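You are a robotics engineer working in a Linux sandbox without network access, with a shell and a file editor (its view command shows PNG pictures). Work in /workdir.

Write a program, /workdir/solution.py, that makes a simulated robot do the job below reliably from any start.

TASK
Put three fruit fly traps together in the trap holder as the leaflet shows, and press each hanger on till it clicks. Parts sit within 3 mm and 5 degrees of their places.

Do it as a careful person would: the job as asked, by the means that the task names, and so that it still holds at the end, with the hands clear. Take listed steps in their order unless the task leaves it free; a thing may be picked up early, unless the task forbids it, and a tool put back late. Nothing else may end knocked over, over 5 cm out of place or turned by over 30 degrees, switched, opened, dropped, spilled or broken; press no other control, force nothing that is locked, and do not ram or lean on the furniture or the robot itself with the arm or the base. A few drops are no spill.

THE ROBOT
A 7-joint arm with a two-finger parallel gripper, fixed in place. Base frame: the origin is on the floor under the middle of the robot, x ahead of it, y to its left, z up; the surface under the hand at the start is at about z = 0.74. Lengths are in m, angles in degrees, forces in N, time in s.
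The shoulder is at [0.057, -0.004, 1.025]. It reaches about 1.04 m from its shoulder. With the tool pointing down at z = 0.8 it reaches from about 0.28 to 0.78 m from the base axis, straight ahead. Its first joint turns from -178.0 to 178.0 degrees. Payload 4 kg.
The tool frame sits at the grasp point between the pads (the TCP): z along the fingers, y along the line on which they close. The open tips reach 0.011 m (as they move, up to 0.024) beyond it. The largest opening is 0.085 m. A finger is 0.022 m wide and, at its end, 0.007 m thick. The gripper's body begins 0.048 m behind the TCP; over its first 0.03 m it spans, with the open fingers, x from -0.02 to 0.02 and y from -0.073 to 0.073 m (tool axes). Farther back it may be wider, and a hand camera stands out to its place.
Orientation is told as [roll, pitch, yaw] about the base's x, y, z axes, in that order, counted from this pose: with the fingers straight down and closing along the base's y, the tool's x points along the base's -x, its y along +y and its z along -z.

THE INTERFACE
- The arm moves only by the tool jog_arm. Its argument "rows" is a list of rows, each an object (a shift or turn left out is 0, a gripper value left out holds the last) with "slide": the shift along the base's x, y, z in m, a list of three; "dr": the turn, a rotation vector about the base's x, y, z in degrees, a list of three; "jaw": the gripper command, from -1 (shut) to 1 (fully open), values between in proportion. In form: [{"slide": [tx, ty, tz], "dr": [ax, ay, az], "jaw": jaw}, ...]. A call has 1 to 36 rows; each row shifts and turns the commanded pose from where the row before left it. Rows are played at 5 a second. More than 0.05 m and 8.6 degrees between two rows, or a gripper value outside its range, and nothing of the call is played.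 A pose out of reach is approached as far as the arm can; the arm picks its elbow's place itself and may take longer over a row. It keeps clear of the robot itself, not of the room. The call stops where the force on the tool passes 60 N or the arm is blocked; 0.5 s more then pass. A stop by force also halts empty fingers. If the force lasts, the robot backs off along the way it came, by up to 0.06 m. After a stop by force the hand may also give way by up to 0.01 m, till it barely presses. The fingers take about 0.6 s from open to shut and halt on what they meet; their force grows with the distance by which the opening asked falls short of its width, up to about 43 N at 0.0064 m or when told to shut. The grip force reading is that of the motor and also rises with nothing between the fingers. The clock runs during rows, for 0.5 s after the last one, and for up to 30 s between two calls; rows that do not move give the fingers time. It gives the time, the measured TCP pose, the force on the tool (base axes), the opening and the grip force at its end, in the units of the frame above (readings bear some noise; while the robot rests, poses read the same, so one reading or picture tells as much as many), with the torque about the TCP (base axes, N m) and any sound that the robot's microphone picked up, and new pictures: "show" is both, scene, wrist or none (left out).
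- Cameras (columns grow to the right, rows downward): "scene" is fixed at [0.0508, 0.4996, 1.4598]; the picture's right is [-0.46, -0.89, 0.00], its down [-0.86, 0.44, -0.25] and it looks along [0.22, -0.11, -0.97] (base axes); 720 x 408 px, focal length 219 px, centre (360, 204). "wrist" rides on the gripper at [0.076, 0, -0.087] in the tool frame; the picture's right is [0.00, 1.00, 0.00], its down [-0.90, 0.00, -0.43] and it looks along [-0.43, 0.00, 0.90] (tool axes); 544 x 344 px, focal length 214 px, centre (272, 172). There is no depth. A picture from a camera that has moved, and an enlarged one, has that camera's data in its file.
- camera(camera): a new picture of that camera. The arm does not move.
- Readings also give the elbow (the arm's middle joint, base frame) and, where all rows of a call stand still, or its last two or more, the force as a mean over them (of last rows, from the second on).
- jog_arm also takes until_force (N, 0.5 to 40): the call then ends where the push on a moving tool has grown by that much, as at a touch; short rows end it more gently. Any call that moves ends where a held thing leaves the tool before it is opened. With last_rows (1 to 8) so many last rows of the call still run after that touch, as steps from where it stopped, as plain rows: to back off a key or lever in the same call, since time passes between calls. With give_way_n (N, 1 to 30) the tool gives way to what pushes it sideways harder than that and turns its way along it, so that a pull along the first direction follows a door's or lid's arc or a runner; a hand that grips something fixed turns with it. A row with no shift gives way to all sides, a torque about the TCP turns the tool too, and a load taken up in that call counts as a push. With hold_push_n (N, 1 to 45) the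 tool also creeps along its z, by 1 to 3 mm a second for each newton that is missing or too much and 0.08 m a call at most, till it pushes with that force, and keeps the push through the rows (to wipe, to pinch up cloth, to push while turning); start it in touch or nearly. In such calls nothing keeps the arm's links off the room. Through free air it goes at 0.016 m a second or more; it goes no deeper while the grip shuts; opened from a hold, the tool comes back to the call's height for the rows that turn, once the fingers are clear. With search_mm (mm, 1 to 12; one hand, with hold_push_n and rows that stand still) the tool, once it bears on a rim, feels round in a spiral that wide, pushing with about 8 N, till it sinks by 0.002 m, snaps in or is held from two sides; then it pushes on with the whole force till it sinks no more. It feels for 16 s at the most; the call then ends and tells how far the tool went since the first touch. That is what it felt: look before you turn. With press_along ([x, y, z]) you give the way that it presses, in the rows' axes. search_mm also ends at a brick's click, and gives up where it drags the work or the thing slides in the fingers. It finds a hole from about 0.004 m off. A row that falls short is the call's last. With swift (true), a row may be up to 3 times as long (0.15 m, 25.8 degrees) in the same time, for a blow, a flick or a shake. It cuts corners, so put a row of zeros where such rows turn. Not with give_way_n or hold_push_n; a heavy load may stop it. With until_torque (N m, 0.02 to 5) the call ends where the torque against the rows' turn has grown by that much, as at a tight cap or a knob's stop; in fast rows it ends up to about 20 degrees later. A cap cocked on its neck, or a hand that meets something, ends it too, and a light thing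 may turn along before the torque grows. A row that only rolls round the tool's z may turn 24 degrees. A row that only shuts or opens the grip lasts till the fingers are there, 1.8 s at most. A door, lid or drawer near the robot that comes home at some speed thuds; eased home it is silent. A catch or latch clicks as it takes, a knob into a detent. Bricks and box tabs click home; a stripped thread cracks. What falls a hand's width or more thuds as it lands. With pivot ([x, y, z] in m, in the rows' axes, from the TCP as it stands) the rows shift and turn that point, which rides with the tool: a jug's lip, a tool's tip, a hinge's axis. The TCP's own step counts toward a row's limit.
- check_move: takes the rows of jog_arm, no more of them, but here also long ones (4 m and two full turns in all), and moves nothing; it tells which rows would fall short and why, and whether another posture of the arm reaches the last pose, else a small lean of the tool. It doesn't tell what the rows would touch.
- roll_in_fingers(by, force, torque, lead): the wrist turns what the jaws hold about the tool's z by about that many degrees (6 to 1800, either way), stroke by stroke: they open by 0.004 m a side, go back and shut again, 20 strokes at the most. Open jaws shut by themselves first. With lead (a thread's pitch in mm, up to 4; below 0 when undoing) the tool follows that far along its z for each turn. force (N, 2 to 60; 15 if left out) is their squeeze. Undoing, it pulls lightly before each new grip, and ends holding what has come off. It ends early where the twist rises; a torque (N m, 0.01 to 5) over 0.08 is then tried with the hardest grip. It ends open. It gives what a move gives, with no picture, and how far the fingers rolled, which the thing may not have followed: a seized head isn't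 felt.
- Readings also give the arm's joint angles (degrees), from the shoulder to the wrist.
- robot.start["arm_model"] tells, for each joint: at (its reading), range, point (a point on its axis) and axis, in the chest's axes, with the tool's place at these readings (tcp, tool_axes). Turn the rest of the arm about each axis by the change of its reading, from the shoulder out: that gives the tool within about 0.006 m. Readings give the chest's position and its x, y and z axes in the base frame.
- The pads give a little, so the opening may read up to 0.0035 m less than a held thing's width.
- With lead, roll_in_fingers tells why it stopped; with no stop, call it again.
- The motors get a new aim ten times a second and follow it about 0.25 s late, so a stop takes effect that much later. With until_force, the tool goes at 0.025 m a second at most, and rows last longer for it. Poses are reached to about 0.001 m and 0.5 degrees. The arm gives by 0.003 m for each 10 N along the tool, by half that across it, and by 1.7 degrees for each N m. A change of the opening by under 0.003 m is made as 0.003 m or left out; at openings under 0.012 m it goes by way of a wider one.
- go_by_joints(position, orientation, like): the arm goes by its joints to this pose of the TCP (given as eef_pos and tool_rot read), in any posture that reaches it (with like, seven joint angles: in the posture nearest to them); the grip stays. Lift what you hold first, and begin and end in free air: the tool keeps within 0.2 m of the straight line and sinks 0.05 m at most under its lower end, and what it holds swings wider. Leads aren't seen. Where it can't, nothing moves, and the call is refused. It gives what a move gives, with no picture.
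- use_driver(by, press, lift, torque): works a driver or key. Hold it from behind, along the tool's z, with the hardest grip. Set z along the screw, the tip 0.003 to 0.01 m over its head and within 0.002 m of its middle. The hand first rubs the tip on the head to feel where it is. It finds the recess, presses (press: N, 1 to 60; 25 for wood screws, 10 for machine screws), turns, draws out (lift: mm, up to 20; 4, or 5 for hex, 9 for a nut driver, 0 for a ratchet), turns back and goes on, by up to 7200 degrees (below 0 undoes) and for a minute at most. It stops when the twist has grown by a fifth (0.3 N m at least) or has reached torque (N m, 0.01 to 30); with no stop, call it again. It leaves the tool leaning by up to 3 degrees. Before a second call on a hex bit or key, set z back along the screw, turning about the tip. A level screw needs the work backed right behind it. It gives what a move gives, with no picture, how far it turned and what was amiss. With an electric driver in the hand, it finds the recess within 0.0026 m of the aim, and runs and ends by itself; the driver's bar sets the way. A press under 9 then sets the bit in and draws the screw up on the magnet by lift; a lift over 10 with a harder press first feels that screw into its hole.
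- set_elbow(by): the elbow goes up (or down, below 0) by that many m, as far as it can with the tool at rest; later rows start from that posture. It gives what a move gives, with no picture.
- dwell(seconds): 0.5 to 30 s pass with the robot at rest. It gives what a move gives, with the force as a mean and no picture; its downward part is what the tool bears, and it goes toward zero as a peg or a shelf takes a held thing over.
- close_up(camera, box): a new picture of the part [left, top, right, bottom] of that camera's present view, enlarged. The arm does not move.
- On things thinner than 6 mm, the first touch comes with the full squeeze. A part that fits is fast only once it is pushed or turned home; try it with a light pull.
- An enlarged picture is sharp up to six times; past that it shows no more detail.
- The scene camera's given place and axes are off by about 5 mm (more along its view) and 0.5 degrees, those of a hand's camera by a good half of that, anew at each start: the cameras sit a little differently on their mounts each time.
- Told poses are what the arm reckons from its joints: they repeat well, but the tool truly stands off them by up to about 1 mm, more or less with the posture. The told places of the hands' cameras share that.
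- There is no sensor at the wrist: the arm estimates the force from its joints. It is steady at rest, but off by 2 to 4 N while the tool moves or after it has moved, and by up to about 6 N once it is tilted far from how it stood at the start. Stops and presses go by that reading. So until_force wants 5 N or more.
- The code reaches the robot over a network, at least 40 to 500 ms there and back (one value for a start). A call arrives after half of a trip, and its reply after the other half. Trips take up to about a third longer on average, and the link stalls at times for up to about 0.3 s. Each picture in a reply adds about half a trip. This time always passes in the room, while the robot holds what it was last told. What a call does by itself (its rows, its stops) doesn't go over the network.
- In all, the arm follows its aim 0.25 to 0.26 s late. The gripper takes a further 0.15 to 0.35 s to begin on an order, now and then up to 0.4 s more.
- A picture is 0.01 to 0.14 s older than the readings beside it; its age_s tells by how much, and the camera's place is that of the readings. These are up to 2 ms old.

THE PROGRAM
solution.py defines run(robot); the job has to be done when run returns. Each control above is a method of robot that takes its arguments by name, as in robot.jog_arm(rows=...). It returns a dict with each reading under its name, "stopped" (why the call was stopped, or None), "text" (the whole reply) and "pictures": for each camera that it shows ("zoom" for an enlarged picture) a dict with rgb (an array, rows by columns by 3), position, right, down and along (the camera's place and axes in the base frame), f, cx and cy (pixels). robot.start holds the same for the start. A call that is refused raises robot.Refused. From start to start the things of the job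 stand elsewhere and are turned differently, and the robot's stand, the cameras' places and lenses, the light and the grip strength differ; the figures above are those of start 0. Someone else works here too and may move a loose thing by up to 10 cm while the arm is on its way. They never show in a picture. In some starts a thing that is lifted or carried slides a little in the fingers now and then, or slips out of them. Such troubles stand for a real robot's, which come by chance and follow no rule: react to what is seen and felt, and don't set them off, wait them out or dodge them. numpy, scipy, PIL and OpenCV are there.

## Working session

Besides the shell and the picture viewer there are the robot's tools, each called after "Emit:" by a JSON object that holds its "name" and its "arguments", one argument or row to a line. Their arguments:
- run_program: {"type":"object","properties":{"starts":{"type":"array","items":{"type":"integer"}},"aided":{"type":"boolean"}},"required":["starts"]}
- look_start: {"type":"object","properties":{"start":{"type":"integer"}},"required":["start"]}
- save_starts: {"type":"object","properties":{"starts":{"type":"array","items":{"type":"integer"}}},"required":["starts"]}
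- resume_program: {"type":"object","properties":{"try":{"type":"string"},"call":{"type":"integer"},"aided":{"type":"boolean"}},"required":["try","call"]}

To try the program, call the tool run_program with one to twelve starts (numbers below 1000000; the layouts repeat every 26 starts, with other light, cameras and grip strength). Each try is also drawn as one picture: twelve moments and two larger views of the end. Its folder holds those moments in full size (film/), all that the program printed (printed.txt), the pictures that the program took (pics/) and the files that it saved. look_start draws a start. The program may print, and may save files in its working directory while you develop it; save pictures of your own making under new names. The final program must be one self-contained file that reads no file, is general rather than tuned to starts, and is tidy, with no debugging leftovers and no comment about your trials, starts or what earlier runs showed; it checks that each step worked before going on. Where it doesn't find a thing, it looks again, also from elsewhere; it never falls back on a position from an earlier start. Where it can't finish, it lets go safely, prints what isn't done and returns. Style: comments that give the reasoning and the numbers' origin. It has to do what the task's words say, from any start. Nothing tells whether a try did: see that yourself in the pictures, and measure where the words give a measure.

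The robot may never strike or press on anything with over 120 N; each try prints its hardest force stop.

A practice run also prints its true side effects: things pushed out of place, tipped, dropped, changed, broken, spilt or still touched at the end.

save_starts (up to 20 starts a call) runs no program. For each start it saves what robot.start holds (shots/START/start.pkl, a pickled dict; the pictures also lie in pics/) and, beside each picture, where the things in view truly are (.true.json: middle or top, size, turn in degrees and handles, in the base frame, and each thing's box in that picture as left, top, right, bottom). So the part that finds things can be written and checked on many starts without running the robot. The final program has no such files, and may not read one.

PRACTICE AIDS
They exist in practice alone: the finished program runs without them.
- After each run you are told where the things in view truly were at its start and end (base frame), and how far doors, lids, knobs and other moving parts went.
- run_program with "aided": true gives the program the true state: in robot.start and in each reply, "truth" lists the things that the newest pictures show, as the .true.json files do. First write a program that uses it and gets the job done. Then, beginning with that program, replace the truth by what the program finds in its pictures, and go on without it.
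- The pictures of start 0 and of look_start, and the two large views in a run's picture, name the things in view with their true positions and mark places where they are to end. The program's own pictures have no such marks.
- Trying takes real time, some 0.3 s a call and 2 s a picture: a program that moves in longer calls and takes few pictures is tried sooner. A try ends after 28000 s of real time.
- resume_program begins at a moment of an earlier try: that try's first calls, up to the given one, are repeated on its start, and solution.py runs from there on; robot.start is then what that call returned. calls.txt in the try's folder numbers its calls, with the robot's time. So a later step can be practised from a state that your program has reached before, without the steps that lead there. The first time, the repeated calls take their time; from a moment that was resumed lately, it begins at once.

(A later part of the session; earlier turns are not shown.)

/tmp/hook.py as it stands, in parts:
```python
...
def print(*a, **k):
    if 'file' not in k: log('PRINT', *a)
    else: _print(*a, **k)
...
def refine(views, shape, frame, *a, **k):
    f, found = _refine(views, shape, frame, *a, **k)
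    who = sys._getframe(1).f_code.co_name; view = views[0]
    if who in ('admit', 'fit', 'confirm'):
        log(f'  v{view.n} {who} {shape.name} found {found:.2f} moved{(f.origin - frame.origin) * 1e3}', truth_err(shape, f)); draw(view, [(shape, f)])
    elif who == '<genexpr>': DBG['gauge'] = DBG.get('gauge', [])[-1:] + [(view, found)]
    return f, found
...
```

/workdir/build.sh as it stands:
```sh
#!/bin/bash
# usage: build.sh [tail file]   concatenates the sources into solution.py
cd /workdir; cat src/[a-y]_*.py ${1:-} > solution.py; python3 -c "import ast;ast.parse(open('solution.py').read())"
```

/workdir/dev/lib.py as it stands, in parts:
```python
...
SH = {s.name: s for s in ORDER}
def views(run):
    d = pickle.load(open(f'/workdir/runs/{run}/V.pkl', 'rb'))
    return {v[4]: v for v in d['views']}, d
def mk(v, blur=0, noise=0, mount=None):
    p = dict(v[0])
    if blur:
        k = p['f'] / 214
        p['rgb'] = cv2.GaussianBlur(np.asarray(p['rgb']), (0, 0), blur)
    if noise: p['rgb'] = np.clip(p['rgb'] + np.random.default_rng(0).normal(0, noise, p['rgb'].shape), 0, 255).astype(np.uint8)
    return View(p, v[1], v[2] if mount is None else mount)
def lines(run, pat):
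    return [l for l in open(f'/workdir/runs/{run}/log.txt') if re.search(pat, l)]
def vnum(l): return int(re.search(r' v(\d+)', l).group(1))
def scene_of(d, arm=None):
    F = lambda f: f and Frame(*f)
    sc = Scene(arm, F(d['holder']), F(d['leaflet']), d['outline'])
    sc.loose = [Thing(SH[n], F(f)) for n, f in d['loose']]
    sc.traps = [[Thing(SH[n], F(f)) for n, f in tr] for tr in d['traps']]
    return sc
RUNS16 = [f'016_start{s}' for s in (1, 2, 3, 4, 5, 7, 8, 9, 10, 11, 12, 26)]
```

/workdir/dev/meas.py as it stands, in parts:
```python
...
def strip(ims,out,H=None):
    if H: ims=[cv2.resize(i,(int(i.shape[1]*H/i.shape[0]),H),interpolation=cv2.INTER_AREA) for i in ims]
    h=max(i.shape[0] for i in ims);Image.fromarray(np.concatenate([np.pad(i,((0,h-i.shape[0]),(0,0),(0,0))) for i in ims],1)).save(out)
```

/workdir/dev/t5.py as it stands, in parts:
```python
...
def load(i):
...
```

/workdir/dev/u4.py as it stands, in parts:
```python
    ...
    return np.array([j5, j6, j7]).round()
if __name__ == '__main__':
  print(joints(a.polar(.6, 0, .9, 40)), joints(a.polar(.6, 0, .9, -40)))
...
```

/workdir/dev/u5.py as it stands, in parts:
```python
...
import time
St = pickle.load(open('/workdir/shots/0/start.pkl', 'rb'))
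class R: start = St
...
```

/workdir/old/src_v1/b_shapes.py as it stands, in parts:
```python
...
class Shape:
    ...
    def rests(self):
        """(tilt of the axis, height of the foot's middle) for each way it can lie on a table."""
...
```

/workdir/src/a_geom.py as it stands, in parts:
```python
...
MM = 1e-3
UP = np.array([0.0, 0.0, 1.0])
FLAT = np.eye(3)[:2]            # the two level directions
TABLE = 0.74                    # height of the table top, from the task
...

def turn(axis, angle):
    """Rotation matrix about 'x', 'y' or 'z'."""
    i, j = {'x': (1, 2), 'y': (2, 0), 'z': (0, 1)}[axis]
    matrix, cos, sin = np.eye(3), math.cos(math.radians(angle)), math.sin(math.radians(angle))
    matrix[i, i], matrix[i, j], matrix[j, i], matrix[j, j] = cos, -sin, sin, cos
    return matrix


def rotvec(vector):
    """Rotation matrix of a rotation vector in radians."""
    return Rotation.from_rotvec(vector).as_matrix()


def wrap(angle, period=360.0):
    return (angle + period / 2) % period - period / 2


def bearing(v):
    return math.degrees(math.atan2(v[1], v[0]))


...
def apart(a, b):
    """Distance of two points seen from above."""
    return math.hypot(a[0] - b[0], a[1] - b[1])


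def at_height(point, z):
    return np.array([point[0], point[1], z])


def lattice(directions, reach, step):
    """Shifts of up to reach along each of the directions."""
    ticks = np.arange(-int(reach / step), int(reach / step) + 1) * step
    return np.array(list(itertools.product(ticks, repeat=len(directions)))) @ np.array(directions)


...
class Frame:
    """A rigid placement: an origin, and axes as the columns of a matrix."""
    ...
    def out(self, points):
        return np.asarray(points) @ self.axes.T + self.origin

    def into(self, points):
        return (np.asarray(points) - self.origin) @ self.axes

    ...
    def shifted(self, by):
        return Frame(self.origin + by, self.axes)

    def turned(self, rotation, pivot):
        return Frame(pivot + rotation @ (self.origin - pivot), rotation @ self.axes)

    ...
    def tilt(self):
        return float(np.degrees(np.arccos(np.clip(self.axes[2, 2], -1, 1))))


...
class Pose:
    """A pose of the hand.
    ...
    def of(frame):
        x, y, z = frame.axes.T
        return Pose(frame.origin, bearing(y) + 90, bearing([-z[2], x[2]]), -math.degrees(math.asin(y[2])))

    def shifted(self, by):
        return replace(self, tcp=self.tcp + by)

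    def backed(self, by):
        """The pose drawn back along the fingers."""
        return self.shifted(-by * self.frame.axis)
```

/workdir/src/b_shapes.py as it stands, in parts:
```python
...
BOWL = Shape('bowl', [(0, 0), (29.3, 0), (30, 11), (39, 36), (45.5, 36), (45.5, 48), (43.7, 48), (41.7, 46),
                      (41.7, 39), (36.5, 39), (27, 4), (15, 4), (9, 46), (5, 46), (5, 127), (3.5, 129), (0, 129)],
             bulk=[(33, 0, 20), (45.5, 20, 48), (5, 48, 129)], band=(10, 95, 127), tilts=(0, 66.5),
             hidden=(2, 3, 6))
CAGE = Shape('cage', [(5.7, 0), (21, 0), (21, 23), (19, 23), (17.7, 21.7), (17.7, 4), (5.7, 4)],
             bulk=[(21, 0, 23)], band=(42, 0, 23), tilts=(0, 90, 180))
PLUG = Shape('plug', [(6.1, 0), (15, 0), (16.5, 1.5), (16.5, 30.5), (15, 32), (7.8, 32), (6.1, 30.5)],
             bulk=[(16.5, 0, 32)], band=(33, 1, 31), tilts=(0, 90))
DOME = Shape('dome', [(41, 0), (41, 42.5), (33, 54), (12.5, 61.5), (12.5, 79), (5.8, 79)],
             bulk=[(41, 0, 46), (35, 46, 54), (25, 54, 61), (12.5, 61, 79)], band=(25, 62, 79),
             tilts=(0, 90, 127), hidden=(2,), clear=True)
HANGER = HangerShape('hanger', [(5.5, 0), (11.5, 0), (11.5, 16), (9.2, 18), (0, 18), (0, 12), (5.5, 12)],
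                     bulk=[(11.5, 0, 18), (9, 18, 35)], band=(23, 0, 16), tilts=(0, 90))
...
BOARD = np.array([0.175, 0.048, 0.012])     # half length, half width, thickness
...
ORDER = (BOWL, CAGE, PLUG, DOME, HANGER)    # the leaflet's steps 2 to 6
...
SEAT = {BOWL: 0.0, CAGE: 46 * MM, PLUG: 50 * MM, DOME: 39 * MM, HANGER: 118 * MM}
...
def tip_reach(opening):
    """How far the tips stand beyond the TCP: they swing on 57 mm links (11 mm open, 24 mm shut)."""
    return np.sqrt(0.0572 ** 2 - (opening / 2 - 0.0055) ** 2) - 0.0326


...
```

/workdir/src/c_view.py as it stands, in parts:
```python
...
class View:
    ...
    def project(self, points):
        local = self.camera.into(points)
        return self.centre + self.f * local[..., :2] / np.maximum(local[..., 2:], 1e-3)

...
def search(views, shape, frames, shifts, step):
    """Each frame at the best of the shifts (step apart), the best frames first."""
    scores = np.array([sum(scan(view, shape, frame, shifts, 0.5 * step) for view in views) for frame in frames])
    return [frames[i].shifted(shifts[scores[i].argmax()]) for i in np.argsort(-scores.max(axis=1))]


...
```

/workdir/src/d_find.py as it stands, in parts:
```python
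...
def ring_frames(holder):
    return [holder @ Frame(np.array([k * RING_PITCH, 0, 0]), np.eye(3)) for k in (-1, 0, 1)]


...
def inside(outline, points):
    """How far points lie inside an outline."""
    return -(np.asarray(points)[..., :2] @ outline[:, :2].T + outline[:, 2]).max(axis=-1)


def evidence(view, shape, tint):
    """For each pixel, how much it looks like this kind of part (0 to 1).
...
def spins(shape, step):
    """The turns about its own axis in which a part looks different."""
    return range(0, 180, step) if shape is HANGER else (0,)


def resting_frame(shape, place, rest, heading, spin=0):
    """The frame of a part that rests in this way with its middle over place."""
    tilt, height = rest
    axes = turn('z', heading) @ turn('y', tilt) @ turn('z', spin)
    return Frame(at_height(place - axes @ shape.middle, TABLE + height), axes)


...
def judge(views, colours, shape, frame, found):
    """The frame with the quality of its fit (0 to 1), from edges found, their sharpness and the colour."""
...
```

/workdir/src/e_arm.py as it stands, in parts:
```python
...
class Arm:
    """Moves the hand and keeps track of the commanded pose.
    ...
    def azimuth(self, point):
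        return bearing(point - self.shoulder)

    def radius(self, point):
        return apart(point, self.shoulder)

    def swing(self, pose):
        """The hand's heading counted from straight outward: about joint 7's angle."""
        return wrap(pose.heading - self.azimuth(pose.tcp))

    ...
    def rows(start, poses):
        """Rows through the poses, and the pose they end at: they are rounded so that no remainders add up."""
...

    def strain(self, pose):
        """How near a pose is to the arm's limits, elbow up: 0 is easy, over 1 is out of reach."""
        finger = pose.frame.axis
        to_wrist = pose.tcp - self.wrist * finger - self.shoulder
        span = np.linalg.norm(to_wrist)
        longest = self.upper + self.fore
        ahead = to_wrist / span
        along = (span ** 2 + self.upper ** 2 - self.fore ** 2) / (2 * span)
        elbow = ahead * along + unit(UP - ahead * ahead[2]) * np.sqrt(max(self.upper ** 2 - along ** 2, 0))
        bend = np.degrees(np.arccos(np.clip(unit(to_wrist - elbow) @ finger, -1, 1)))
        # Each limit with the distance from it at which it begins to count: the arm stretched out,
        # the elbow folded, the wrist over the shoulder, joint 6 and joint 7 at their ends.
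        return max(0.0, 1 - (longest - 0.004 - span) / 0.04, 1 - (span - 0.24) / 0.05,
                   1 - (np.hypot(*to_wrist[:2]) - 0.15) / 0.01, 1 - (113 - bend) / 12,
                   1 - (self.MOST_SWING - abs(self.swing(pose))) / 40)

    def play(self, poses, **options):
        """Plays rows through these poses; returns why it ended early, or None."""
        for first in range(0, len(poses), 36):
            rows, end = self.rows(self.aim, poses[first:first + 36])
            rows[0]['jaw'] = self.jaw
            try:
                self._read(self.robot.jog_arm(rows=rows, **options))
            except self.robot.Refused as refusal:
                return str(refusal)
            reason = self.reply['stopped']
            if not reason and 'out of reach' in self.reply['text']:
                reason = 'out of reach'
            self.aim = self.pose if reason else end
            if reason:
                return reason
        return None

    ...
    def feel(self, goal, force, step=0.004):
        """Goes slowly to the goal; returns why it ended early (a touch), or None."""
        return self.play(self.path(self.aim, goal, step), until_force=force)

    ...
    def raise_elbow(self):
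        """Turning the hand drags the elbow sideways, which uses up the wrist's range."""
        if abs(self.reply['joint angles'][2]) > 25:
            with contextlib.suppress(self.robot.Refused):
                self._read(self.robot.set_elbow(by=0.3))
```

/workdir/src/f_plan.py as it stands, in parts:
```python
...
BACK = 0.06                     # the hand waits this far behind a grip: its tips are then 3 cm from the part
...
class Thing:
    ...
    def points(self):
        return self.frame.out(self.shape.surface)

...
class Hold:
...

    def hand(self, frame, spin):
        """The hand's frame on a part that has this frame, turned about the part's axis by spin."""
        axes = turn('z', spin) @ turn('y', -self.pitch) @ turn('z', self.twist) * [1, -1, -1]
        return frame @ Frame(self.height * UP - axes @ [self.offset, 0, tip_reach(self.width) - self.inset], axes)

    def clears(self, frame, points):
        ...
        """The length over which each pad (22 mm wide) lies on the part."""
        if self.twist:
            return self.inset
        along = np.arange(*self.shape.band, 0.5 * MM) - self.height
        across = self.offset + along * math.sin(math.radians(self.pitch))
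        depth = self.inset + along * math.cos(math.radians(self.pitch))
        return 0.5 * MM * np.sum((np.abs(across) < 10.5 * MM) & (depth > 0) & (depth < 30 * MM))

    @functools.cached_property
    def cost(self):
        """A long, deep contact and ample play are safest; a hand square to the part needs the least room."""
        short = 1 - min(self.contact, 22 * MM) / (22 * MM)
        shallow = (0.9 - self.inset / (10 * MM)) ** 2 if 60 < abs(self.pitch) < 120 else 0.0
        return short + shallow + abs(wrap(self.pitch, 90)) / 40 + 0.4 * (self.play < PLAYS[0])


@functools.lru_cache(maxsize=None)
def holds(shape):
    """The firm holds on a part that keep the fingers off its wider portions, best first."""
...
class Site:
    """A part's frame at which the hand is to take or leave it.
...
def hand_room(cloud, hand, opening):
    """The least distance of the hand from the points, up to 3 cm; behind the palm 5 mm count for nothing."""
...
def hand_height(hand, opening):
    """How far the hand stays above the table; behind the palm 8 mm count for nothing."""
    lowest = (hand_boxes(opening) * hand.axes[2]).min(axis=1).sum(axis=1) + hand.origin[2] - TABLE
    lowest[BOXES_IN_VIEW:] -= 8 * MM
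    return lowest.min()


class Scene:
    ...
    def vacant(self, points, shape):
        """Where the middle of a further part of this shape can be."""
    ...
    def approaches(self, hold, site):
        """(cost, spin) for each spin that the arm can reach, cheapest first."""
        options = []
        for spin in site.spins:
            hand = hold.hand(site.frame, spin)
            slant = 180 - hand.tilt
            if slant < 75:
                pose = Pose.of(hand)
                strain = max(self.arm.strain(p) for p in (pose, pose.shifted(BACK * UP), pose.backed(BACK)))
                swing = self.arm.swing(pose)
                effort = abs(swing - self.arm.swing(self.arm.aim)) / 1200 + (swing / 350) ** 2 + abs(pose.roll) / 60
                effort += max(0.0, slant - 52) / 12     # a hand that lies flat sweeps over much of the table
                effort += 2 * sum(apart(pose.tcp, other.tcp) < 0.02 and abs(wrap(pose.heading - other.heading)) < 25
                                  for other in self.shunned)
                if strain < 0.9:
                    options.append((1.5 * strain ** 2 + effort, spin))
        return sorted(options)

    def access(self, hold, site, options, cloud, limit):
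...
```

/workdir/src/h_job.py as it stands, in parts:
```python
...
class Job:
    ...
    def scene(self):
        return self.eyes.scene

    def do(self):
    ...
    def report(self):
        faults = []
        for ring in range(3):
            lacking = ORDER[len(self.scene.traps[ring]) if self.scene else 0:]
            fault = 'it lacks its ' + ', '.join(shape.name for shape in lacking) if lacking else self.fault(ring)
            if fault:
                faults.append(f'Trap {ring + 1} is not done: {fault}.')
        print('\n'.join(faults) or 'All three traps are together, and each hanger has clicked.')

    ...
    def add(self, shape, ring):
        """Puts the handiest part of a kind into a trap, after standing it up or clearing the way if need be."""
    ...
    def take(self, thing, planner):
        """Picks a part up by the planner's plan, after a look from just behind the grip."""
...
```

```bash
cd /workdir && cat > dev/u8.py <<'EOF'
from lib import *
def score(view, shape, seat, tint):
    frames = [seat.turned(turn('z', spin), seat.origin) for spin in spins(shape, 15)]
    frame = search([view], shape, frames, lattice(FLAT, (4 if shape is BOWL else 1) * MM, MM), MM)[0]
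    freedom = (2, 2, 0.5) if shape is BOWL else (1, 1, 1.5)
    frame, found = refine([view], shape, frame, np.eye(3), freedom + (0, 0, 8 if shape is HANGER else 0))
    return found, judge([view], [evidence(view, shape, tint)], shape, frame, found)[1], np.abs(frame.origin - seat.origin).max() * 1e3
res = collections.defaultdict(list)
for run in RUNS16:
    V, d = views(run); H = Frame(*d['scene']['holder'])
    for l in lines(run, r'admit (bowl|cage|plug|dome|hanger)'):
        n = vnum(l); shape = SH[re.search(r'admit (\w+)', l).group(1)]; view = mk(V[n])
        ring = min(ring_frames(H), key=lambda r: np.linalg.norm(view.project(r.origin + (BOARD[2] + SEAT[shape]) * UP + shape.middle) - view.size / 2))
        for s in ORDER[ORDER.index(shape):ORDER.index(shape) + 2]:
            seat = Frame(at_height(ring.origin, TABLE + BOARD[2] + SEAT[s]), H.axes)
            there = any(s.name in t['name'] and apart(t['centre'], ring.origin) < .01 for t in V[n][3])
            res[s.name, there].append(score(view, s, seat, d['tint']) + (run[9:], n))
for k, v in sorted(res.items()):
    a = np.array([x[:3] for x in v]); print(k, len(v), 'found', np.percentile(a[:, 0], [0, 10, 50, 90, 100]), 'q', np.percentile(a[:, 1], [0, 10, 50, 90, 100]), 'shift', np.percentile(a[:, 2], [50, 100]))
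EOF
cd dev && python3 u8.py
```

```text
('bowl', False) 10 found [0.23 0.25 0.25 0.28 0.3 ] q [0. 0. 0. 0. 0.] shift [3.16 4.5 ]
('bowl', True) 55 found [0.42 0.44 0.75 0.88 0.92] q [0.58 0.59 0.75 0.8  0.88] shift [0.84 1.44]
('cage', False) 65 found [0.24 0.26 0.35 0.41 0.43] q [0. 0. 0. 0. 0.] shift [1.21 1.95]
('cage', True) 34 found [0.88 0.9  0.92 0.95 0.97] q [0.65 0.67 0.72 0.79 0.79] shift [1.15 2.03]
('dome', False) 34 found [0.45 0.46 0.48 0.55 0.58] q [0.03 0.06 0.09 0.11 0.12] shift [1.31 4.58]
('dome', True) 34 found [0.55 0.63 0.67 0.71 0.73] q [0.51 0.56 0.57 0.6  0.62] shift [0.96 2.48]
('hanger', False) 49 found [0.25 0.35 0.41 0.51 0.54] q [0.   0.   0.   0.   0.04] shift [1.28 1.98]
('hanger', True) 42 found [0.9  0.93 0.96 0.97 0.99] q [0.81 0.84 0.87 0.9  0.91] shift [1.04 2.35]
('plug', False) 34 found [0.43 0.49 0.57 0.64 0.75] q [0. 0. 0. 0. 0.] shift [1.07 1.44]
('plug', True) 34 found [0.56 0.81 0.85 0.89 0.91] q [0.58 0.72 0.74 0.76 0.77] shift [1.05 2.25]
```

```bash
cd /workdir && cat > dev/kin.py <<'EOF'
"""Kinematic dry run of the planner with perfect sight. usage: kin.py first count p_fallen"""
from lib import *
import time, io, contextlib
St = pickle.load(open('/workdir/shots/0/start.pkl', 'rb'))
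L = pickle.load(open('/workdir/dev/layouts.pkl', 'rb'))
class Refused(Exception): pass
class R:
    start = St; Refused = Refused
    def __init__(s): s.t = 0; s.o = .085; s.worst = 0; s.minroom = 1
    def jog_arm(s, rows, **k):
        j = s.job; f = j.arm.aim.frame
        for r in rows:
            f = Frame(f.origin + r['slide'], rotvec(np.radians(r['dr'])) @ f.axes); s.t += .2 if 'until_force' not in k else max(.2, np.linalg.norm(r['slide']) / .025)
            s.worst = max(s.worst, j.arm.strain(Pose.of(f)))
        s.t += .8; jaw = rows[0]['jaw']; s.o = (jaw + 1) / 2 * .085 if jaw > -1 else s.width
        return dict(St, eef_pos=f.origin, tool_rot=Rotation.from_matrix(f.axes * [-1, 1, -1]).as_euler('xyz', degrees=True), opening=s.o, stopped=None, text='', force=[0, 0, 0], **{'joint angles': [0] * 7})
class E(Eyes):
    def confirm(s, t): return True
    def close_look(s, *a): return None
    def look(s, *a): return None
    def explore(s): pass
    def survey(s):
        s.job.mishaps += 1
        for t in s.job.lost:
            if t not in s.scene.loose: s.scene.loose.append(t)
        s.job.lost = []
    def admit(s, v, shape, ring): s.scene.traps[ring].append(Thing(shape, s.scene.seat(shape, ring))); return True
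class J(Job):
    def gauge(s): pass
    def press(s): s.arm.catch = True
    def grip(s, t, p):
        s.arm.robot.width = p.hold.width; h = p.hold
        s.log.append(f"{h.shape.name} at{s.scene.holder.into(t.middle)[:2] * 100} tilt{t.frame.tilt:.0f} hd{wrap(bearing(t.frame.axis) - bearing(s.scene.holder.axes[:, 0])):.0f} c{p.cost:.2f} p{h.pitch} tw{h.twist} pl{h.play * 1e3:.0f} h{h.height * 1e3:.1f} i{h.inset * 1e3:.0f} take(sw{s.arm.swing(p.take):.0f} l{p.take.lean:.0f} r{p.take.roll:.0f}) leave(sw{s.arm.swing(p.leave):.0f} l{p.leave.lean:.0f}) to{s.scene.holder.into(p.target.frame.origin) * 100} tilt{p.target.frame.tilt:.0f}")
        s.costs.append(p.cost); super().grip(t, p)
S.refine = lambda views, shape, frame, *a: (frame, 1.0)
def gap(a, b): return cKDTree(a).query(b)[0].min()
def layout(rng, arm, fallen):
    d = list(L.values())[rng.integers(len(L))]; sc = scene_of(d, arm); sc.loose = []
    pool = [(Frame(*e['holder']).into(f[0])) for e in L.values() for _, f in e['loose']]
    for shape in (BOWL, DOME, CAGE, PLUG, HANGER):
        for _ in range(3):
            down = rng.random() < fallen
            while True:
                p = sc.holder.out(pool[rng.integers(len(pool))] + np.r_[rng.normal(0, .03, 2), 0])
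                if down and rng.random() < .6: p = sc.holder.out([rng.uniform(-.25, .25), rng.uniform(-.15, .15), 0])
                rest = shape.rests[rng.integers(len(shape.rests)) if down else int(shape is HANGER)]
                t = Thing(shape, resting_frame(shape, p, rest, rng.uniform(0, 360), rng.uniform(0, 180)))
                others = np.concatenate([o.points for o in sc.loose] + [sc.fixed])
                if sc.vacant(t.middle, shape) and inside(sc.outline, t.points).min() > .01 and .3 < arm.radius(t.middle) < .8 and abs(arm.azimuth(t.middle)) < 97 and gap(others[:, :2], t.points[:, :2]) > (.003 if down else GAP): break
            sc.loose.append(t)
    return sc
GAP = .012
def one(seed, fallen, verbose=False):
    rng = np.random.default_rng(seed); r = R(); j = r.job = J(r); j.eyes = E(r, j.arm); j.eyes.job = j; j.log, j.costs, j.mishaps, j.lost = [], [], 0, []
    sc = j.eyes.scene = layout(rng, j.arm, fallen); t0 = time.process_time(); out = io.StringIO()
    with contextlib.redirect_stdout(out): j.do()
    text = out.getvalue().strip(); ok = 'All three' in text
    print(seed, 'OK' if ok else 'FAIL', f'grips {len(j.log)} mishaps {j.mishaps} maxcost {max(j.costs):.1f} t{r.t:.0f} cpu{time.process_time() - t0:.0f} strain{r.worst:.2f}', '' if ok and not j.mishaps else text.replace('\n', ' | ')[:300], flush=True)
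    if not ok: print('    left', [(t.shape.name, (sc.holder.into(t.middle)[:2] * 100).round(1).tolist(), round(t.frame.tilt), round(wrap(bearing(t.frame.axis) - bearing(sc.holder.axes[:, 0]))), round(j.arm.radius(t.middle), 2)) for t in sc.loose][:6], 'leaflet', sc.holder.into(sc.leaflet.origin)[:2] * 100)
    if verbose: print('\n'.join(j.log))
    return j
if __name__ == '__main__':
    a, n, fallen = int(sys.argv[1]), int(sys.argv[2]), float(sys.argv[3])
    for seed in range(a, a + n): one(seed, fallen, n == 1)
EOF
cd dev && python3 - <<'EOF'
from kin import *
G=[];B=[];Rr=[]
arm=Arm(R())
for d in L.values():
    sc=scene_of(d)
    g=[min(gap(t.points[:,:2], o.points[:,:2]) for o in sc.loose if o is not t) for t in sc.loose]
    b=[gap(sc.fixed[:,:2], t.points[:,:2]) for t in sc.loose]
    r=[arm.radius(t.middle) for t in sc.loose]; az=[arm.azimuth(t.middle) for t in sc.loose]
    print(np.sort(g)[:4]*100, np.sort(b)[:4]*100, 'r %.2f %.2f az %.0f %.0f'%(min(r), max(r), min(az), max(az)), 'edge %.2f' % min(inside(sc.outline,t.points).min() for t in sc.loose))
EOF
timeout 500 python3 kin.py 0 1 0
```

```text
[3.11 3.11 3.73 3.73] [1.34 2.79 3.02 4.01] r 0.36 0.83 az 2 82 edge 0.03
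[4.37 4.37 4.94 4.94] [0.43 0.96 1.56 3.  ] r 0.37 0.83 az 14 83 edge 0.01
[4.  4.  4.2 4.2] [0.38 0.51 2.61 2.68] r 0.42 0.86 az 16 89 edge 0.04
[2.57 2.57 2.78 2.78] [0.14 0.71 1.2  2.38] r 0.32 0.83 az 6 76 edge 0.03
[4.56 4.56 5.14 5.14] [0.05 2.2  3.16 3.28] r 0.34 0.73 az 10 86 edge 0.04
[3.71 3.71 4.55 4.76] [0.15 1.39 2.72 2.77] r 0.31 0.72 az -1 90 edge 0.03
[0.11 0.11 3.24 3.24] [0.73 1.46 3.02 5.41] r 0.36 0.81 az 6 99 edge 0.07
[1.96 1.96 4.29 4.57] [1.13 2.44 3.64 4.07] r 0.42 0.73 az 10 92 edge 0.05
[3.   3.   3.06 4.16] [0.09 2.96 3.09 3.9 ] r 0.31 0.73 az -50 40 edge 0.07
[3.95 3.95 3.95 4.25] [2.02 3.48 3.5  3.93] r 0.40 0.76 az 6 94 edge 0.04
[3.34 3.34 4.23 4.23] [0.22 2.53 3.23 4.18] r 0.22 0.71 az -52 48 edge 0.00
[3.65 3.65 4.21 4.49] [1.78 3.06 3.28 3.62] r 0.43 0.78 az 2 97 edge 0.04
0 OK grips 19 mishaps 0 maxcost 1.6 t551 cpu62 strain1.28 
bowl at[-25.05 -14.78] tilt0 hd90 c0.05 p0 tw0.0 pl14 h104.5 i0 take(sw54 l0 r-0) leave(sw42 l0) to[-12.5   0.    1.2] tilt0
bowl at[-49.23 -17.09] tilt0 hd90 c0.02 p0 tw0.0 pl14 h104.5 i0 take(sw32 l0 r-0) leave(sw26 l0) to[0.  0.  1.2] tilt0
bowl at[43.67  3.09] tilt0 hd90 c0.51 p20 tw0.0 pl14 h104.5 i0 take(sw27 l20 r-0) leave(sw25 l20) to[12.5 -0.   1.2] tilt0
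cage at[ 40.62 -11.27] tilt0 hd90 c0.46 p0 tw0.0 pl14 h10.5 i0 take(sw15 l0 r-0) leave(sw12 l0) to[-12.5   0.    6.3] tilt0
cage at[29.75 -3.15] tilt0 hd90 c0.46 p0 tw0.0 pl14 h10.5 i0 take(sw14 l0 r-0) leave(sw11 l0) to[0.  0.  6.3] tilt0
cage at[  3.85 -19.97] tilt0 hd90 c0.46 p0 tw0.0 pl14 h10.5 i0 take(sw-18 l0 r-0) leave(sw-20 l0) to[12.5 -0.   6.3] tilt0
plug at[-37.74 -14.43] tilt0 hd90 c0.38 p0 tw0.0 pl14 h16.5 i0 take(sw-25 l0 r-0) leave(sw-18 l0) to[-12.5   0.    6.7] tilt0
plug at[  7.05 -10.49] tilt0 hd90 c0.37 p0 tw0.0 pl14 h16.5 i0 take(sw19 l0 r-0) leave(sw11 l0) to[0.  0.  6.7] tilt0
plug at[15.03 -8.61] tilt0 hd90 c0.37 p0 tw0.0 pl14 h16.5 i0 take(sw10 l0 r-0) leave(sw10 l0) to[12.5 -0.   6.7] tilt0
dome at[-11.46 -13.66] tilt0 hd90 c0.28 p0 tw0.0 pl14 h62.5 i0 take(sw9 l0 r-0) leave(sw12 l0) to[-12.5   0.    5.1] tilt0
dome at[ 12.4  -18.04] tilt0 hd90 c0.28 p0 tw0.0 pl14 h62.5 i0 take(sw10 l0 r-0) leave(sw11 l0) to[0.  0.  5.1] tilt0
dome at[ 5.48 10.59] tilt0 hd90 c0.38 p0 tw0.0 pl14 h62.5 i0 take(sw17 l0 r-0) leave(sw-65 l0) to[12.5 -0.   5.1] tilt0
hanger at[-27.12   4.33] tilt90 hd-115 c1.54 p-40 tw0.0 pl14 h6.5 i2 take(sw-44 l50 r0) leave(sw-47 l-40) to[-36.   -8.    0.4] tilt0
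hanger at[-36.  -8.] tilt0 hd67 c0.52 p0 tw0.0 pl14 h2.5 i0 take(sw40 l0 r0) leave(sw87 l0) to[-12.5   0.   13. ] tilt0
hanger at[-47.77   0.02] tilt90 hd41 c1.63 p-40 tw0.0 pl14 h6.5 i2 take(sw93 l50 r0) leave(sw55 l-40) to[-36.   -8.    0.4] tilt0
hanger at[-36.  -8.] tilt0 hd-92 c0.56 p0 tw0.0 pl14 h2.5 i0 take(sw35 l-0 r-0) leave(sw101 l0) to[ 0.  0. 13.] tilt0
hanger at[-54.86  -8.33] tilt90 hd-156 c0.39 p90 tw0.0 pl14 h6.5 i9 take(sw66 l0 r-0) leave(sw88 l0) to[-52.91  -6.91   1.15] tilt90
hanger at[-54.  -8.] tilt90 hd-135 c1.64 p50 tw0.0 pl14 h7.5 i2 take(sw87 l-40 r-0) leave(sw50 l50) to[-48.   -4.    0.4] tilt0
hanger at[-48.  -4.] tilt0 hd-6 c0.60 p0 tw0.0 pl14 h2.5 i0 take(sw82 l0 r-0) leave(sw115 l0) to[12.5 -0.  13. ] tilt0
```

```bash
cd /workdir/dev && python3 - <<'EOF'
s=open('kin.py').read()
s=s.replace(".3 < arm.radius(t.middle) < .8 and", ".27 < arm.radius(t.middle) < .86 and").replace("gap(others[:, :2], t.points[:, :2]) > (.003 if down else GAP)", "gap(others[:, :2], t.points[:, :2]) > .002 and (down or not sc.loose or gap(others[:-len(sc.fixed), :2], t.points[:, :2]) > GAP)").replace("GAP = .012", "GAP = .02")
s=s.replace("            s.worst = max(s.worst, j.arm.strain(Pose.of(f)))", """            P = Pose.of(f); st = j.arm.strain(P)
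            if st > s.worst: s.worst = st; s.where = ([x.name for x in traceback.extract_stack()][-6:-2], f'r{j.arm.radius(P.tcp):.2f} z{P.tcp[2]:.2f} sw{j.arm.swing(P):.0f} l{P.lean:.0f} ro{P.roll:.0f}')""").replace("import time,", "import traceback, time,").replace("strain{r.worst:.2f}',", "strain{r.worst:.2f}', r.where if r.worst > 1.02 else '',")
open('kin.py','w').write(s)
EOF
export OMP_NUM_THREADS=1 OPENBLAS_NUM_THREADS=1
(timeout 560 python3 kin.py 0 12 0 > /tmp/k1.txt 2>&1 &); timeout 560 python3 kin.py 100 12 0.15 > /tmp/k2.txt 2>&1; cat /tmp/k1.txt /tmp/k2.txt
```

```text
0 OK grips 20 mishaps 0 maxcost 1.7 t577 cpu76 strain1.28 (['build', 'add', 'take', 'set_jaws'], 'r0.40 z1.08 sw171 l-0 ro-0') 
1 OK grips 20 mishaps 0 maxcost 1.6 t579 cpu91 strain1.28 (['build', 'add', 'take', 'set_jaws'], 'r0.40 z1.08 sw171 l-0 ro-0') 
2 OK grips 20 mishaps 0 maxcost 1.7 t588 cpu78 strain1.28 (['build', 'add', 'take', 'set_jaws'], 'r0.40 z1.08 sw171 l-0 ro-0') 
3 OK grips 21 mishaps 0 maxcost 1.6 t611 cpu88 strain1.28 (['build', 'add', 'take', 'set_jaws'], 'r0.40 z1.08 sw171 l-0 ro-0') 
4 OK grips 20 mishaps 0 maxcost 1.6 t591 cpu99 strain1.28 (['build', 'add', 'take', 'set_jaws'], 'r0.40 z1.08 sw171 l-0 ro-0') 
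5 OK grips 19 mishaps 0 maxcost 1.7 t558 cpu103 strain1.28 (['build', 'add', 'take', 'set_jaws'], 'r0.40 z1.08 sw171 l-0 ro-0') 
100 FAIL grips 19 mishaps 0 maxcost 2.7 t551 cpu204 strain1.28 (['build', 'add', 'take', 'set_jaws'], 'r0.40 z1.08 sw171 l-0 ro-0') Leaving a step undone, since the hand cannot get at a hanger. | Trap 3 is not done: it lacks its hanger.
    left [('hanger', [26.9, 17.1], 90, 11, 0.81)] leaflet [ 1.  17.5]
101 OK grips 22 mishaps 0 maxcost 2.2 t645 cpu118 strain1.28 (['make_room', 'shift', 'take', 'set_jaws'], 'r0.40 z1.08 sw171 l-0 ro-0') 
102 OK grips 20 mishaps 0 maxcost 1.9 t589 cpu84 strain1.28 (['make_room', 'shift', 'take', 'set_jaws'], 'r0.40 z1.08 sw171 l-0 ro-0') 
```

```bash
cd /workdir/dev && sed -i "s/if st > s.worst:/if st > s.worst and s.t > 8:/" kin.py && export OMP_NUM_THREADS=1 OPENBLAS_NUM_THREADS=1 && timeout 560 python3 -m cProfile -o /tmp/prof kin.py 100 1 0.15 > /tmp/o.txt; cat /tmp/o.txt | cut -c1-200; python3 -c "
import pstats; pstats.Stats('/tmp/prof').sort_stats('cumtime').print_stats(28)" | cut -c1-150 | tail -32
```

```text
100 FAIL grips 19 mishaps 0 maxcost 2.7 t551 cpu292 strain0.85  Leaving a step undone, since the hand cannot get at a hanger. | Trap 3 is not done: it lacks its hanger.
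    left [('hanger', [26.9, 17.1], 90, 11, 0.81)] leaflet [ 1.  17.5]
bowl at[-11.46  -9.85] tilt0 hd45 c0.05 p0 tw0.0 pl14 h104.5 i0 take(sw55 l0 r-0) leave(sw44 l0) to[-12.5   0.    1.2] tilt0
bowl at[-23.87  -0.24] tilt0 hd45 c0.06 p0 tw0.0 pl14 h104.5 i0 take(sw43 l0 r-0) leave(sw41 l0) to[0.  0.  1.2] tilt0
bowl at[-30.95  13.51] tilt0 hd45 c0.75 p30 tw0.0 pl14 h104.5 i0 take(sw9 l30 r-0) leave(sw8 l30) to[12.5  0.   1.2] tilt0
cage at[-33.75 -14.58] tilt0 hd45 c0.46 p0 tw0.0 pl14 h10.5 i0 take(sw2 l0 r-0) leave(sw-1 l0) to[-12.5   0.    6.3] tilt0
cage at[-15.19 -21.04] tilt0 hd45 c0.46 p0 tw0.0 pl14 h10.5 i0 take(sw-2 l0 r-0) leave(sw-4 l0) to[0.  0.  6.3] tilt0
cage at[19.92  4.88] tilt180 hd-108 c2.67 p-130 tw0.0 pl14 h9.5 i2 take(sw87 l50 r0) leave(sw67 l-40) to[29.19 -1.19  2.1 ] tilt90
cage at[30. -2.] tilt90 hd-45 c1.45 p-40 tw0.0 pl14 h10.5 i2 take(sw70 l50 r0) leave(sw48 l-40) to[-14. -22.   0.] tilt0
cage at[-14. -22.] tilt0 hd172 c0.48 p0 tw0.0 pl14 h10.5 i0 take(sw34 l-0 r-0) leave(sw23 l0) to[12.5  0.   6.3] tilt0
plug at[-21.28  -8.44] tilt0 hd45 c0.38 p0 tw0.0 pl14 h16.5 i0 take(sw22 l0 r-0) leave(sw14 l0) to[-12.5   0.    6.7] tilt0
plug at[ 6.33 10.01] tilt0 hd45 c0.78 p10 tw0.0 pl14 h17.5 i0 take(sw8 l10 r-0) leave(sw86 l10) to[0.  0.  6.7] tilt0
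plug at[-41.46   4.7 ] tilt0 hd45 c0.97 p20 tw0.0 pl14 h18.5 i0 take(sw3 l20 r-0) leave(sw8 l20) to[12.5  0.   6.7] tilt0
dome at[13.91 -9.45] tilt0 hd45 c0.28 p0 tw0.0 pl14 h62.5 i0 take(sw9 l0 r-0) leave(sw14 l0) to[-12.5   0.    5.1] tilt0
dome at[  0.45 -17.72] tilt0 hd45 c0.28 p0 tw0.0 pl14 h62.5 i0 take(sw10 l0 r-0) leave(sw11 l0) to[0.  0.  5.1] tilt0
dome at[ 30.19 -19.3 ] tilt0 hd45 c0.28 p0 tw0.0 pl14 h62.5 i0 take(sw6 l0 r-0) leave(sw8 l0) to[12.5  0.   5.1] tilt0
hanger at[ 13.26 -19.76] tilt90 hd42 c1.56 p50 tw0.0 pl14 h7.5 i2 take(sw-35 l-40 r-0) leave(sw-42 l50) to[  8.  -16.    0.4] tilt0
hanger at[  8. -16.] tilt0 hd-162 c0.58 p0 tw0.0 pl14 h2.5 i0 take(sw-95 l0 r0) leave(sw-106 l0) to[-12.5   0.   13. ] tilt0
hanger at[-54.37 -10.35] tilt90 hd-170 c1.52 p-90 tw0.0 pl14 h8.5 i2 take(sw-129 l-0 r15) leave(sw-50 l0) to[-44.   -18.46   1.15] tilt90
hanger at[-44. -20.] tilt90 hd-90 c1.55 p-40 tw0.0 pl14 h6.5 i2 take(sw-51 l50 r0) leave(sw-52 l-40) to[-26.  -22.    0.4] tilt0
hanger at[-26. -22.] tilt0 hd-180 c0.52 p0 tw0.0 pl14 h2.5 i0 take(sw34 l-0 r-0) leave(sw86 l0) to[ 0.  0. 13.] tilt0

   ncalls  tottime  percall  cumtime  percall filename:lineno(function)
    517/1    0.021    0.000  297.285  297.285 {built-in method builtins.exec}
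        1    0.021    0.021  297.285  297.285 kin.py:1(<module>)
        1    0.001    0.001  295.277  295.277 kin.py:54(one)
        1    0.000    0.000  295.169  295.169 /workdir/solution.py:1529(do)
       21    0.000    0.000  295.144   14.054 /workdir/solution.py:1540(persist)
       15    0.000    0.000  285.775   19.052 /workdir/solution.py:1556(build)
       15    0.002    0.000  285.774   19.052 /workdir/solution.py:1651(add)
      394    1.994    0.005  285.681    0.725 /workdir/solution.py:1215(plan)
       20    0.027    0.001  265.971   13.299 /workdir/solution.py:1609(plan_table)
       27    0.003    0.000  222.799    8.252 /workdir/solution.py:1626(handiest)
    21193    6.102    0.000  212.548    0.010 /workdir/solution.py:1171(approaches)
      268    0.076    0.000  206.645    0.771 /workdir/solution.py:1605(plan_stand)
1764053/466541    2.084    0.000  120.809    0.000 {built-in method builtins.max}
   657939   36.685    0.000  120.312    0.000 /workdir/solution.py:866(strain)
   865008    1.573    0.000  119.813    0.000 /workdir/solution.py:1179(<genexpr>)
    91399    1.685    0.000   68.596    0.001 /workdir/solution.py:1189(access)
   727279   26.215    0.000   63.900    0.000 /workdir/solution.py:989(hand)
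       19    0.007    0.000   55.466    2.919 /workdir/solution.py:1685(take)
        5    0.000    0.000   51.533   10.307 /workdir/solution.py:1672(shift)
  4173207   16.041    0.000   45.494    0.000 /workdir/solution.py:45(turn)
    43354   21.071    0.000   39.631    0.001 /workdir/solution.py:1059(hand_room)
   659771   16.334    0.000   39.578    0.000 /workdir/solution.py:135(frame)
  1315878    9.017    0.000   28.626    0.000 /workdir/solution.py:41(unit)
  2158951   21.427    0.000   21.427    0.000 {method 'reduce' of 'numpy.ufunc' objects}
```

```bash
cd /workdir && python3 - <<'EOF'
def sub(p, a, b):
    s=open(p).read(); assert s.count(a)==1, (p, a, s.count(a)); open(p,'w').write(s.replace(a,b))
A='src/a_geom.py'; E='src/e_arm.py'; F='src/f_plan.py'
sub(A, '''def turn(axis, angle):''', '''@functools.lru_cache(maxsize=512)
def turn(axis, angle):''')
sub(A, "return float(np.degrees(np.arccos(np.clip(self.axes[2, 2], -1, 1))))", "return arccos(self.axes[2, 2])")
sub(A, '''def bearing(v):''', '''def arccos(value):
    return math.degrees(math.acos(max(-1.0, min(1.0, value))))


def bearing(v):''')
sub(A, '''        x, y, z = frame.axes.T
''', '''        x, y, z = frame.axes.T.tolist()
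''')
sub(A, '''        return replace(self, tcp=self.tcp + by)
''', '''        return Pose(self.tcp + by, self.heading, self.lean, self.roll)
''')
s=open(E).read(); a=s.index('    def strain('); b=s.index('    def play(')
s=s[:a]+'''    def strain(self, pose):
        """How near a pose is to the arm's limits, elbow up: 0 is easy, over 1 is out of reach."""
        finger = pose.frame.axis
        x, y, z = (pose.tcp - self.wrist * finger - self.shoulder).tolist()     # from the shoulder to the wrist
        out, span = max(math.hypot(x, y), MM), math.hypot(x, y, z)
        dip = arccos((span ** 2 + self.fore ** 2 - self.upper ** 2) / (2 * span * self.fore))
        slope = math.atan2(z, out) - math.radians(dip)                          # of the forearm
        bend = arccos(math.cos(slope) * (finger[0] * x + finger[1] * y) / out + math.sin(slope) * finger[2])
        # Each limit with the distance from it at which it begins to count: the arm stretched out,
        # the elbow folded, the wrist over the shoulder, joint 6 and joint 7 at their ends.
        return max(0.0, 1 - (self.upper + self.fore - 0.004 - span) / 0.04, 1 - (span - 0.24) / 0.05,
                   1 - (out - 0.15) / 0.01, 1 - (113 - bend) / 12, 1 - (self.MOST_SWING - abs(self.swing(pose))) / 40)

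'''+s[b:]
open(E,'w').write(s)
sub(F, '''    def hand(self, frame, spin):
        """The hand's frame on a part that has this frame, turned about the part's axis by spin."""
        axes = turn('z', spin) @ turn('y', -self.pitch) @ turn('z', self.twist) * [1, -1, -1]
        return frame @ Frame(self.height * UP - axes @ [self.offset, 0, tip_reach(self.width) - self.inset], axes)
''', '''    @functools.cached_property
    def on_part(self):
        axes = turn('y', -self.pitch) @ turn('z', self.twist) * [1, -1, -1]
        return Frame(self.height * UP - axes @ [self.offset, 0, tip_reach(self.width) - self.inset], axes)

    def hand(self, frame, spin):
        """The hand's frame on a part that has this frame, turned about the part's axis by spin."""
        return Frame(frame.origin, frame.axes @ turn('z', spin)) @ self.on_part
''')
sub(F, '''        options = []
        for spin in site.spins:
            hand = hold.hand(site.frame, spin)
            slant = 180 - hand.tilt
            if slant < 75:
                pose = Pose.of(hand)
                strain = max(self.arm.strain(p) for p in (pose, pose.shifted(BACK * UP), pose.backed(BACK)))
                swing = self.arm.swing(pose)
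                effort = abs(swing - self.arm.swing(self.arm.aim)) / 1200 + (swing / 350) ** 2 + abs(pose.roll) / 60
                effort += max(0.0, slant - 52) / 12     # a hand that lies flat sweeps over much of the table
                effort += 2 * sum(apart(pose.tcp, other.tcp) < 0.02 and abs(wrap(pose.heading - other.heading)) < 25
                                  for other in self.shunned)
                if strain < 0.9:
                    options.append((1.5 * strain ** 2 + effort, spin))
        return sorted(options)
''', '''        arm, options = self.arm, []
        for spin in site.spins:
            hand = hold.hand(site.frame, spin)
            slant, pose = 180 - hand.tilt, Pose.of(hand)
            if slant > 75 or arm.strain(pose) > 0.9:
                continue
            strain = max(map(arm.strain, (pose, pose.shifted(BACK * UP), pose.backed(BACK))))
            swing = arm.swing(pose)
            effort = abs(swing - arm.swing(arm.aim)) / 1200 + (swing / 350) ** 2 + abs(pose.roll) / 60
            effort += max(0.0, slant - 52) / 12     # a hand that lies flat sweeps over much of the table
            effort += 2 * sum(apart(pose.tcp, other.tcp) < 0.02 and abs(wrap(pose.heading - other.heading)) < 25
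                              for other in self.shunned)
            if strain < 0.9:
                options.append((1.5 * strain ** 2 + effort, spin))
        return sorted(options)
''')
EOF
./build.sh; cd dev; export OMP_NUM_THREADS=1 OPENBLAS_NUM_THREADS=1; cat > u9.py <<'EOF'
from kin import *
import importlib.util
seed, fallen = int(sys.argv[1]), float(sys.argv[2])
rng = np.random.default_rng(seed); r = R(); j = r.job = J(r); sc = j.eyes.scene = layout(rng, j.arm, fallen)
x, y = float(sys.argv[3]), float(sys.argv[4])
t = min(sc.loose, key=lambda t: np.linalg.norm(sc.holder.into(t.middle)[:2] * 100 - [x, y]))
cloud = sc.cloud(sc.loose); site = Site(t.level); seen = set()
print(j.arm.upper, j.arm.fore, j.arm.wrist)
for h in holds(t.shape):
    for c, spin in sc.approaches(h, site):
        hand = h.hand(site.frame, spin); P = Pose.of(hand)
        key = (h.pitch, h.twist, h.inset, h.play, spin)
        if key in seen: continue
        seen.add(key)
        print(key, 'c%.2f' % c, 'l%.0f r%.0f' % (P.lean, P.roll), 'height %.1f %.1f' % (hand_height(hand, h.width) * 1e3, hand_height(hand, h.opening) * 1e3), 'room', np.array([hand_room(cloud, hand.shifted(by), h.opening) for by in (0 * UP, -.03 * hand.axis, .03 * UP)]) * 1e3)
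EOF
python3 u9.py 100 0.15 26.9 17.1 | head -50
```

```text
0.42082326456601704 0.3144552432382071 0.3095008400634803
(90, 0.0, 0.009000000000000001, 0.014, 30) c0.73 l0 r30 height -6.0 -8.5 room [ 4.91 17.11 12.06]
(90, 0.0, 0.009000000000000001, 0.014, 45) c0.98 l0 r45 height -8.7 -12.8 room [16.77 20.23 15.45]
(90, 0.0, 0.009000000000000001, 0.014, 60) c1.89 l0 r60 height -19.5 -18.9 room [17.12 26.11 15.53]
(90, 0.0, 0.009000000000000001, 0.014, 75) c3.39 l0 r75 height -41.3 -41.0 room [17.87 29.64 17.2 ]
(-90, 0.0, 0.009000000000000001, 0.014, 210) c0.66 l-0 r-30 height -6.0 -8.5 room [ 4.91 17.11 12.06]
(-90, 0.0, 0.009000000000000001, 0.014, 225) c0.91 l-0 r-45 height -8.7 -12.8 room [16.77 20.23 15.45]
(-90, 0.0, 0.009000000000000001, 0.014, 240) c1.82 l-0 r-60 height -19.5 -18.9 room [17.12 26.11 15.53]
(-90, 0.0, 0.009000000000000001, 0.014, 255) c3.32 l-0 r-75 height -41.3 -41.0 room [11.08 20.4  17.2 ]
(90, 0.0, 0.005, 0.014, 30) c0.73 l0 r30 height -2.6 -5.1 room [ 5.7  17.89 14.58]
(90, 0.0, 0.005, 0.014, 45) c0.98 l0 r45 height -5.8 -9.9 room [17.   22.36 15.45]
(90, 0.0, 0.005, 0.014, 60) c1.89 l0 r60 height -17.5 -16.9 room [17.12 29.03 16.43]
(90, 0.0, 0.005, 0.014, 75) c3.39 l0 r75 height -40.3 -40.0 room [18.54 30.   19.3 ]
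(-90, 0.0, 0.005, 0.014, 210) c0.66 l-0 r-30 height -2.6 -5.1 room [ 5.7  17.89 14.58]
(-90, 0.0, 0.005, 0.014, 225) c0.91 l-0 r-45 height -5.8 -9.9 room [17.   22.36 15.45]
(-90, 0.0, 0.005, 0.014, 240) c1.82 l-0 r-60 height -17.5 -16.9 room [17.12 29.03 16.43]
(-90, 0.0, 0.005, 0.014, 255) c3.32 l-0 r-75 height -40.3 -40.0 room [12.07 21.81 19.3 ]
(90, 90, 0.009000000000000001, 0.014, 45) c0.13 l45 r0 height -2.6 -1.2 room [ 3.59 18.78  6.63]
(90, 90, 0.009000000000000001, 0.014, 30) c0.13 l30 r0 height -1.8 -0.1 room [ 3.59 14.54  6.47]
(90, 90, 0.009000000000000001, 0.014, 60) c0.79 l60 r0 height -2.5 -1.5 room [ 3.59 23.29  7.59]
(90, 90, 0.009000000000000001, 0.014, 75) c2.04 l75 r0 height -23.7 -23.7 room [ 3.68 23.11  8.64]
(90, -90, 0.009000000000000001, 0.014, 45) c1.42 l-45 r0 height -2.6 -1.2 room [ 3.59 18.78  6.63]
(90, -90, 0.009000000000000001, 0.014, 30) c1.42 l-30 r0 height -1.8 -0.1 room [ 3.59 14.54  6.47]
(90, -90, 0.009000000000000001, 0.014, 60) c2.08 l-60 r0 height -30.3 -30.3 room [ 3.59 23.29  7.59]
(90, -90, 0.009000000000000001, 0.014, 75) c3.33 l-75 r0 height -64.2 -64.2 room [ 3.68 23.11  8.64]
(90, 0.0, 0.009000000000000001, 0.007, 30) c0.73 l0 r30 height -6.0 -7.4 room [ 5.61 17.69 14.82]
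(90, 0.0, 0.009000000000000001, 0.007, 45) c0.98 l0 r45 height -8.7 -10.8 room [17.31 21.2  15.61]
(90, 0.0, 0.009000000000000001, 0.007, 60) c1.89 l0 r60 height -19.5 -19.2 room [17.87 26.52 15.54]
(90, 0.0, 0.009000000000000001, 0.007, 75) c3.39 l0 r75 height -41.3 -41.2 room [18.39 28.69 16.9 ]
(-90, 0.0, 0.009000000000000001, 0.007, 210) c0.66 l-0 r-30 height -6.0 -7.4 room [ 5.61 17.69 14.82]
(-90, 0.0, 0.009000000000000001, 0.007, 225) c0.91 l-0 r-45 height -8.7 -10.8 room [17.31 21.2  15.61]
(-90, 0.0, 0.009000000000000001, 0.007, 240) c1.82 l-0 r-60 height -19.5 -19.2 room [17.87 26.52 15.54]
(-90, 0.0, 0.009000000000000001, 0.007, 255) c3.32 l-0 r-75 height -41.3 -41.2 room [11.08 20.4  16.9 ]
(90, 0.0, 0.002, 0.014, 30) c0.73 l0 r30 height 0.0 -2.5 room [ 7.68 18.94 15.23]
(90, 0.0, 0.002, 0.014, 45) c0.98 l0 r45 height -3.7 -7.8 room [17.   24.27 15.57]
(90, 0.0, 0.002, 0.014, 60) c1.89 l0 r60 height -16.0 -15.4 room [17.4  30.   17.67]
(90, 0.0, 0.002, 0.014, 75) c3.39 l0 r75 height -39.5 -39.2 room [18.61 30.   21.2 ]
(-90, 0.0, 0.002, 0.014, 210) c0.66 l-0 r-30 height 0.0 -2.5 room [ 7.68 18.94 15.23]
(-90, 0.0, 0.002, 0.014, 225) c0.91 l-0 r-45 height -3.7 -7.8 room [17.   24.27 15.57]
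(-90, 0.0, 0.002, 0.014, 240) c1.82 l-0 r-60 height -16.0 -15.4 room [17.4  30.   17.67]
(-90, 0.0, 0.002, 0.014, 255) c3.32 l-0 r-75 height -39.5 -39.2 room [13.35 22.61 21.2 ]
(90, 0.0, 0.005, 0.007, 30) c0.73 l0 r30 height -2.6 -3.9 room [ 6.02 18.29 15.45]
(90, 0.0, 0.005, 0.007, 45) c0.98 l0 r45 height -5.8 -8.0 room [17.31 23.12 15.73]
(90, 0.0, 0.005, 0.007, 60) c1.89 l0 r60 height -17.5 -17.2 room [17.87 29.52 16.26]
(90, 0.0, 0.005, 0.007, 75) c3.39 l0 r75 height -40.3 -40.1 room [18.54 30.   18.88]
(-90, 0.0, 0.005, 0.007, 210) c0.66 l-0 r-30 height -2.6 -3.9 room [ 6.02 18.29 15.45]
(-90, 0.0, 0.005, 0.007, 225) c0.91 l-0 r-45 height -5.8 -8.0 room [17.31 23.12 15.73]
(-90, 0.0, 0.005, 0.007, 240) c1.82 l-0 r-60 height -17.5 -17.2 room [17.87 29.52 16.26]
(-90, 0.0, 0.005, 0.007, 255) c3.32 l-0 r-75 height -40.3 -40.1 room [12.07 21.81 18.88]
(90, 90, 0.005, 0.014, 45) c0.13 l45 r0 height 0.2 1.6 room [ 4.87 22.23  8.41]Exception ignored on flushing sys.stdout:
BrokenPipeError: [Errno 32] Broken pipe
```

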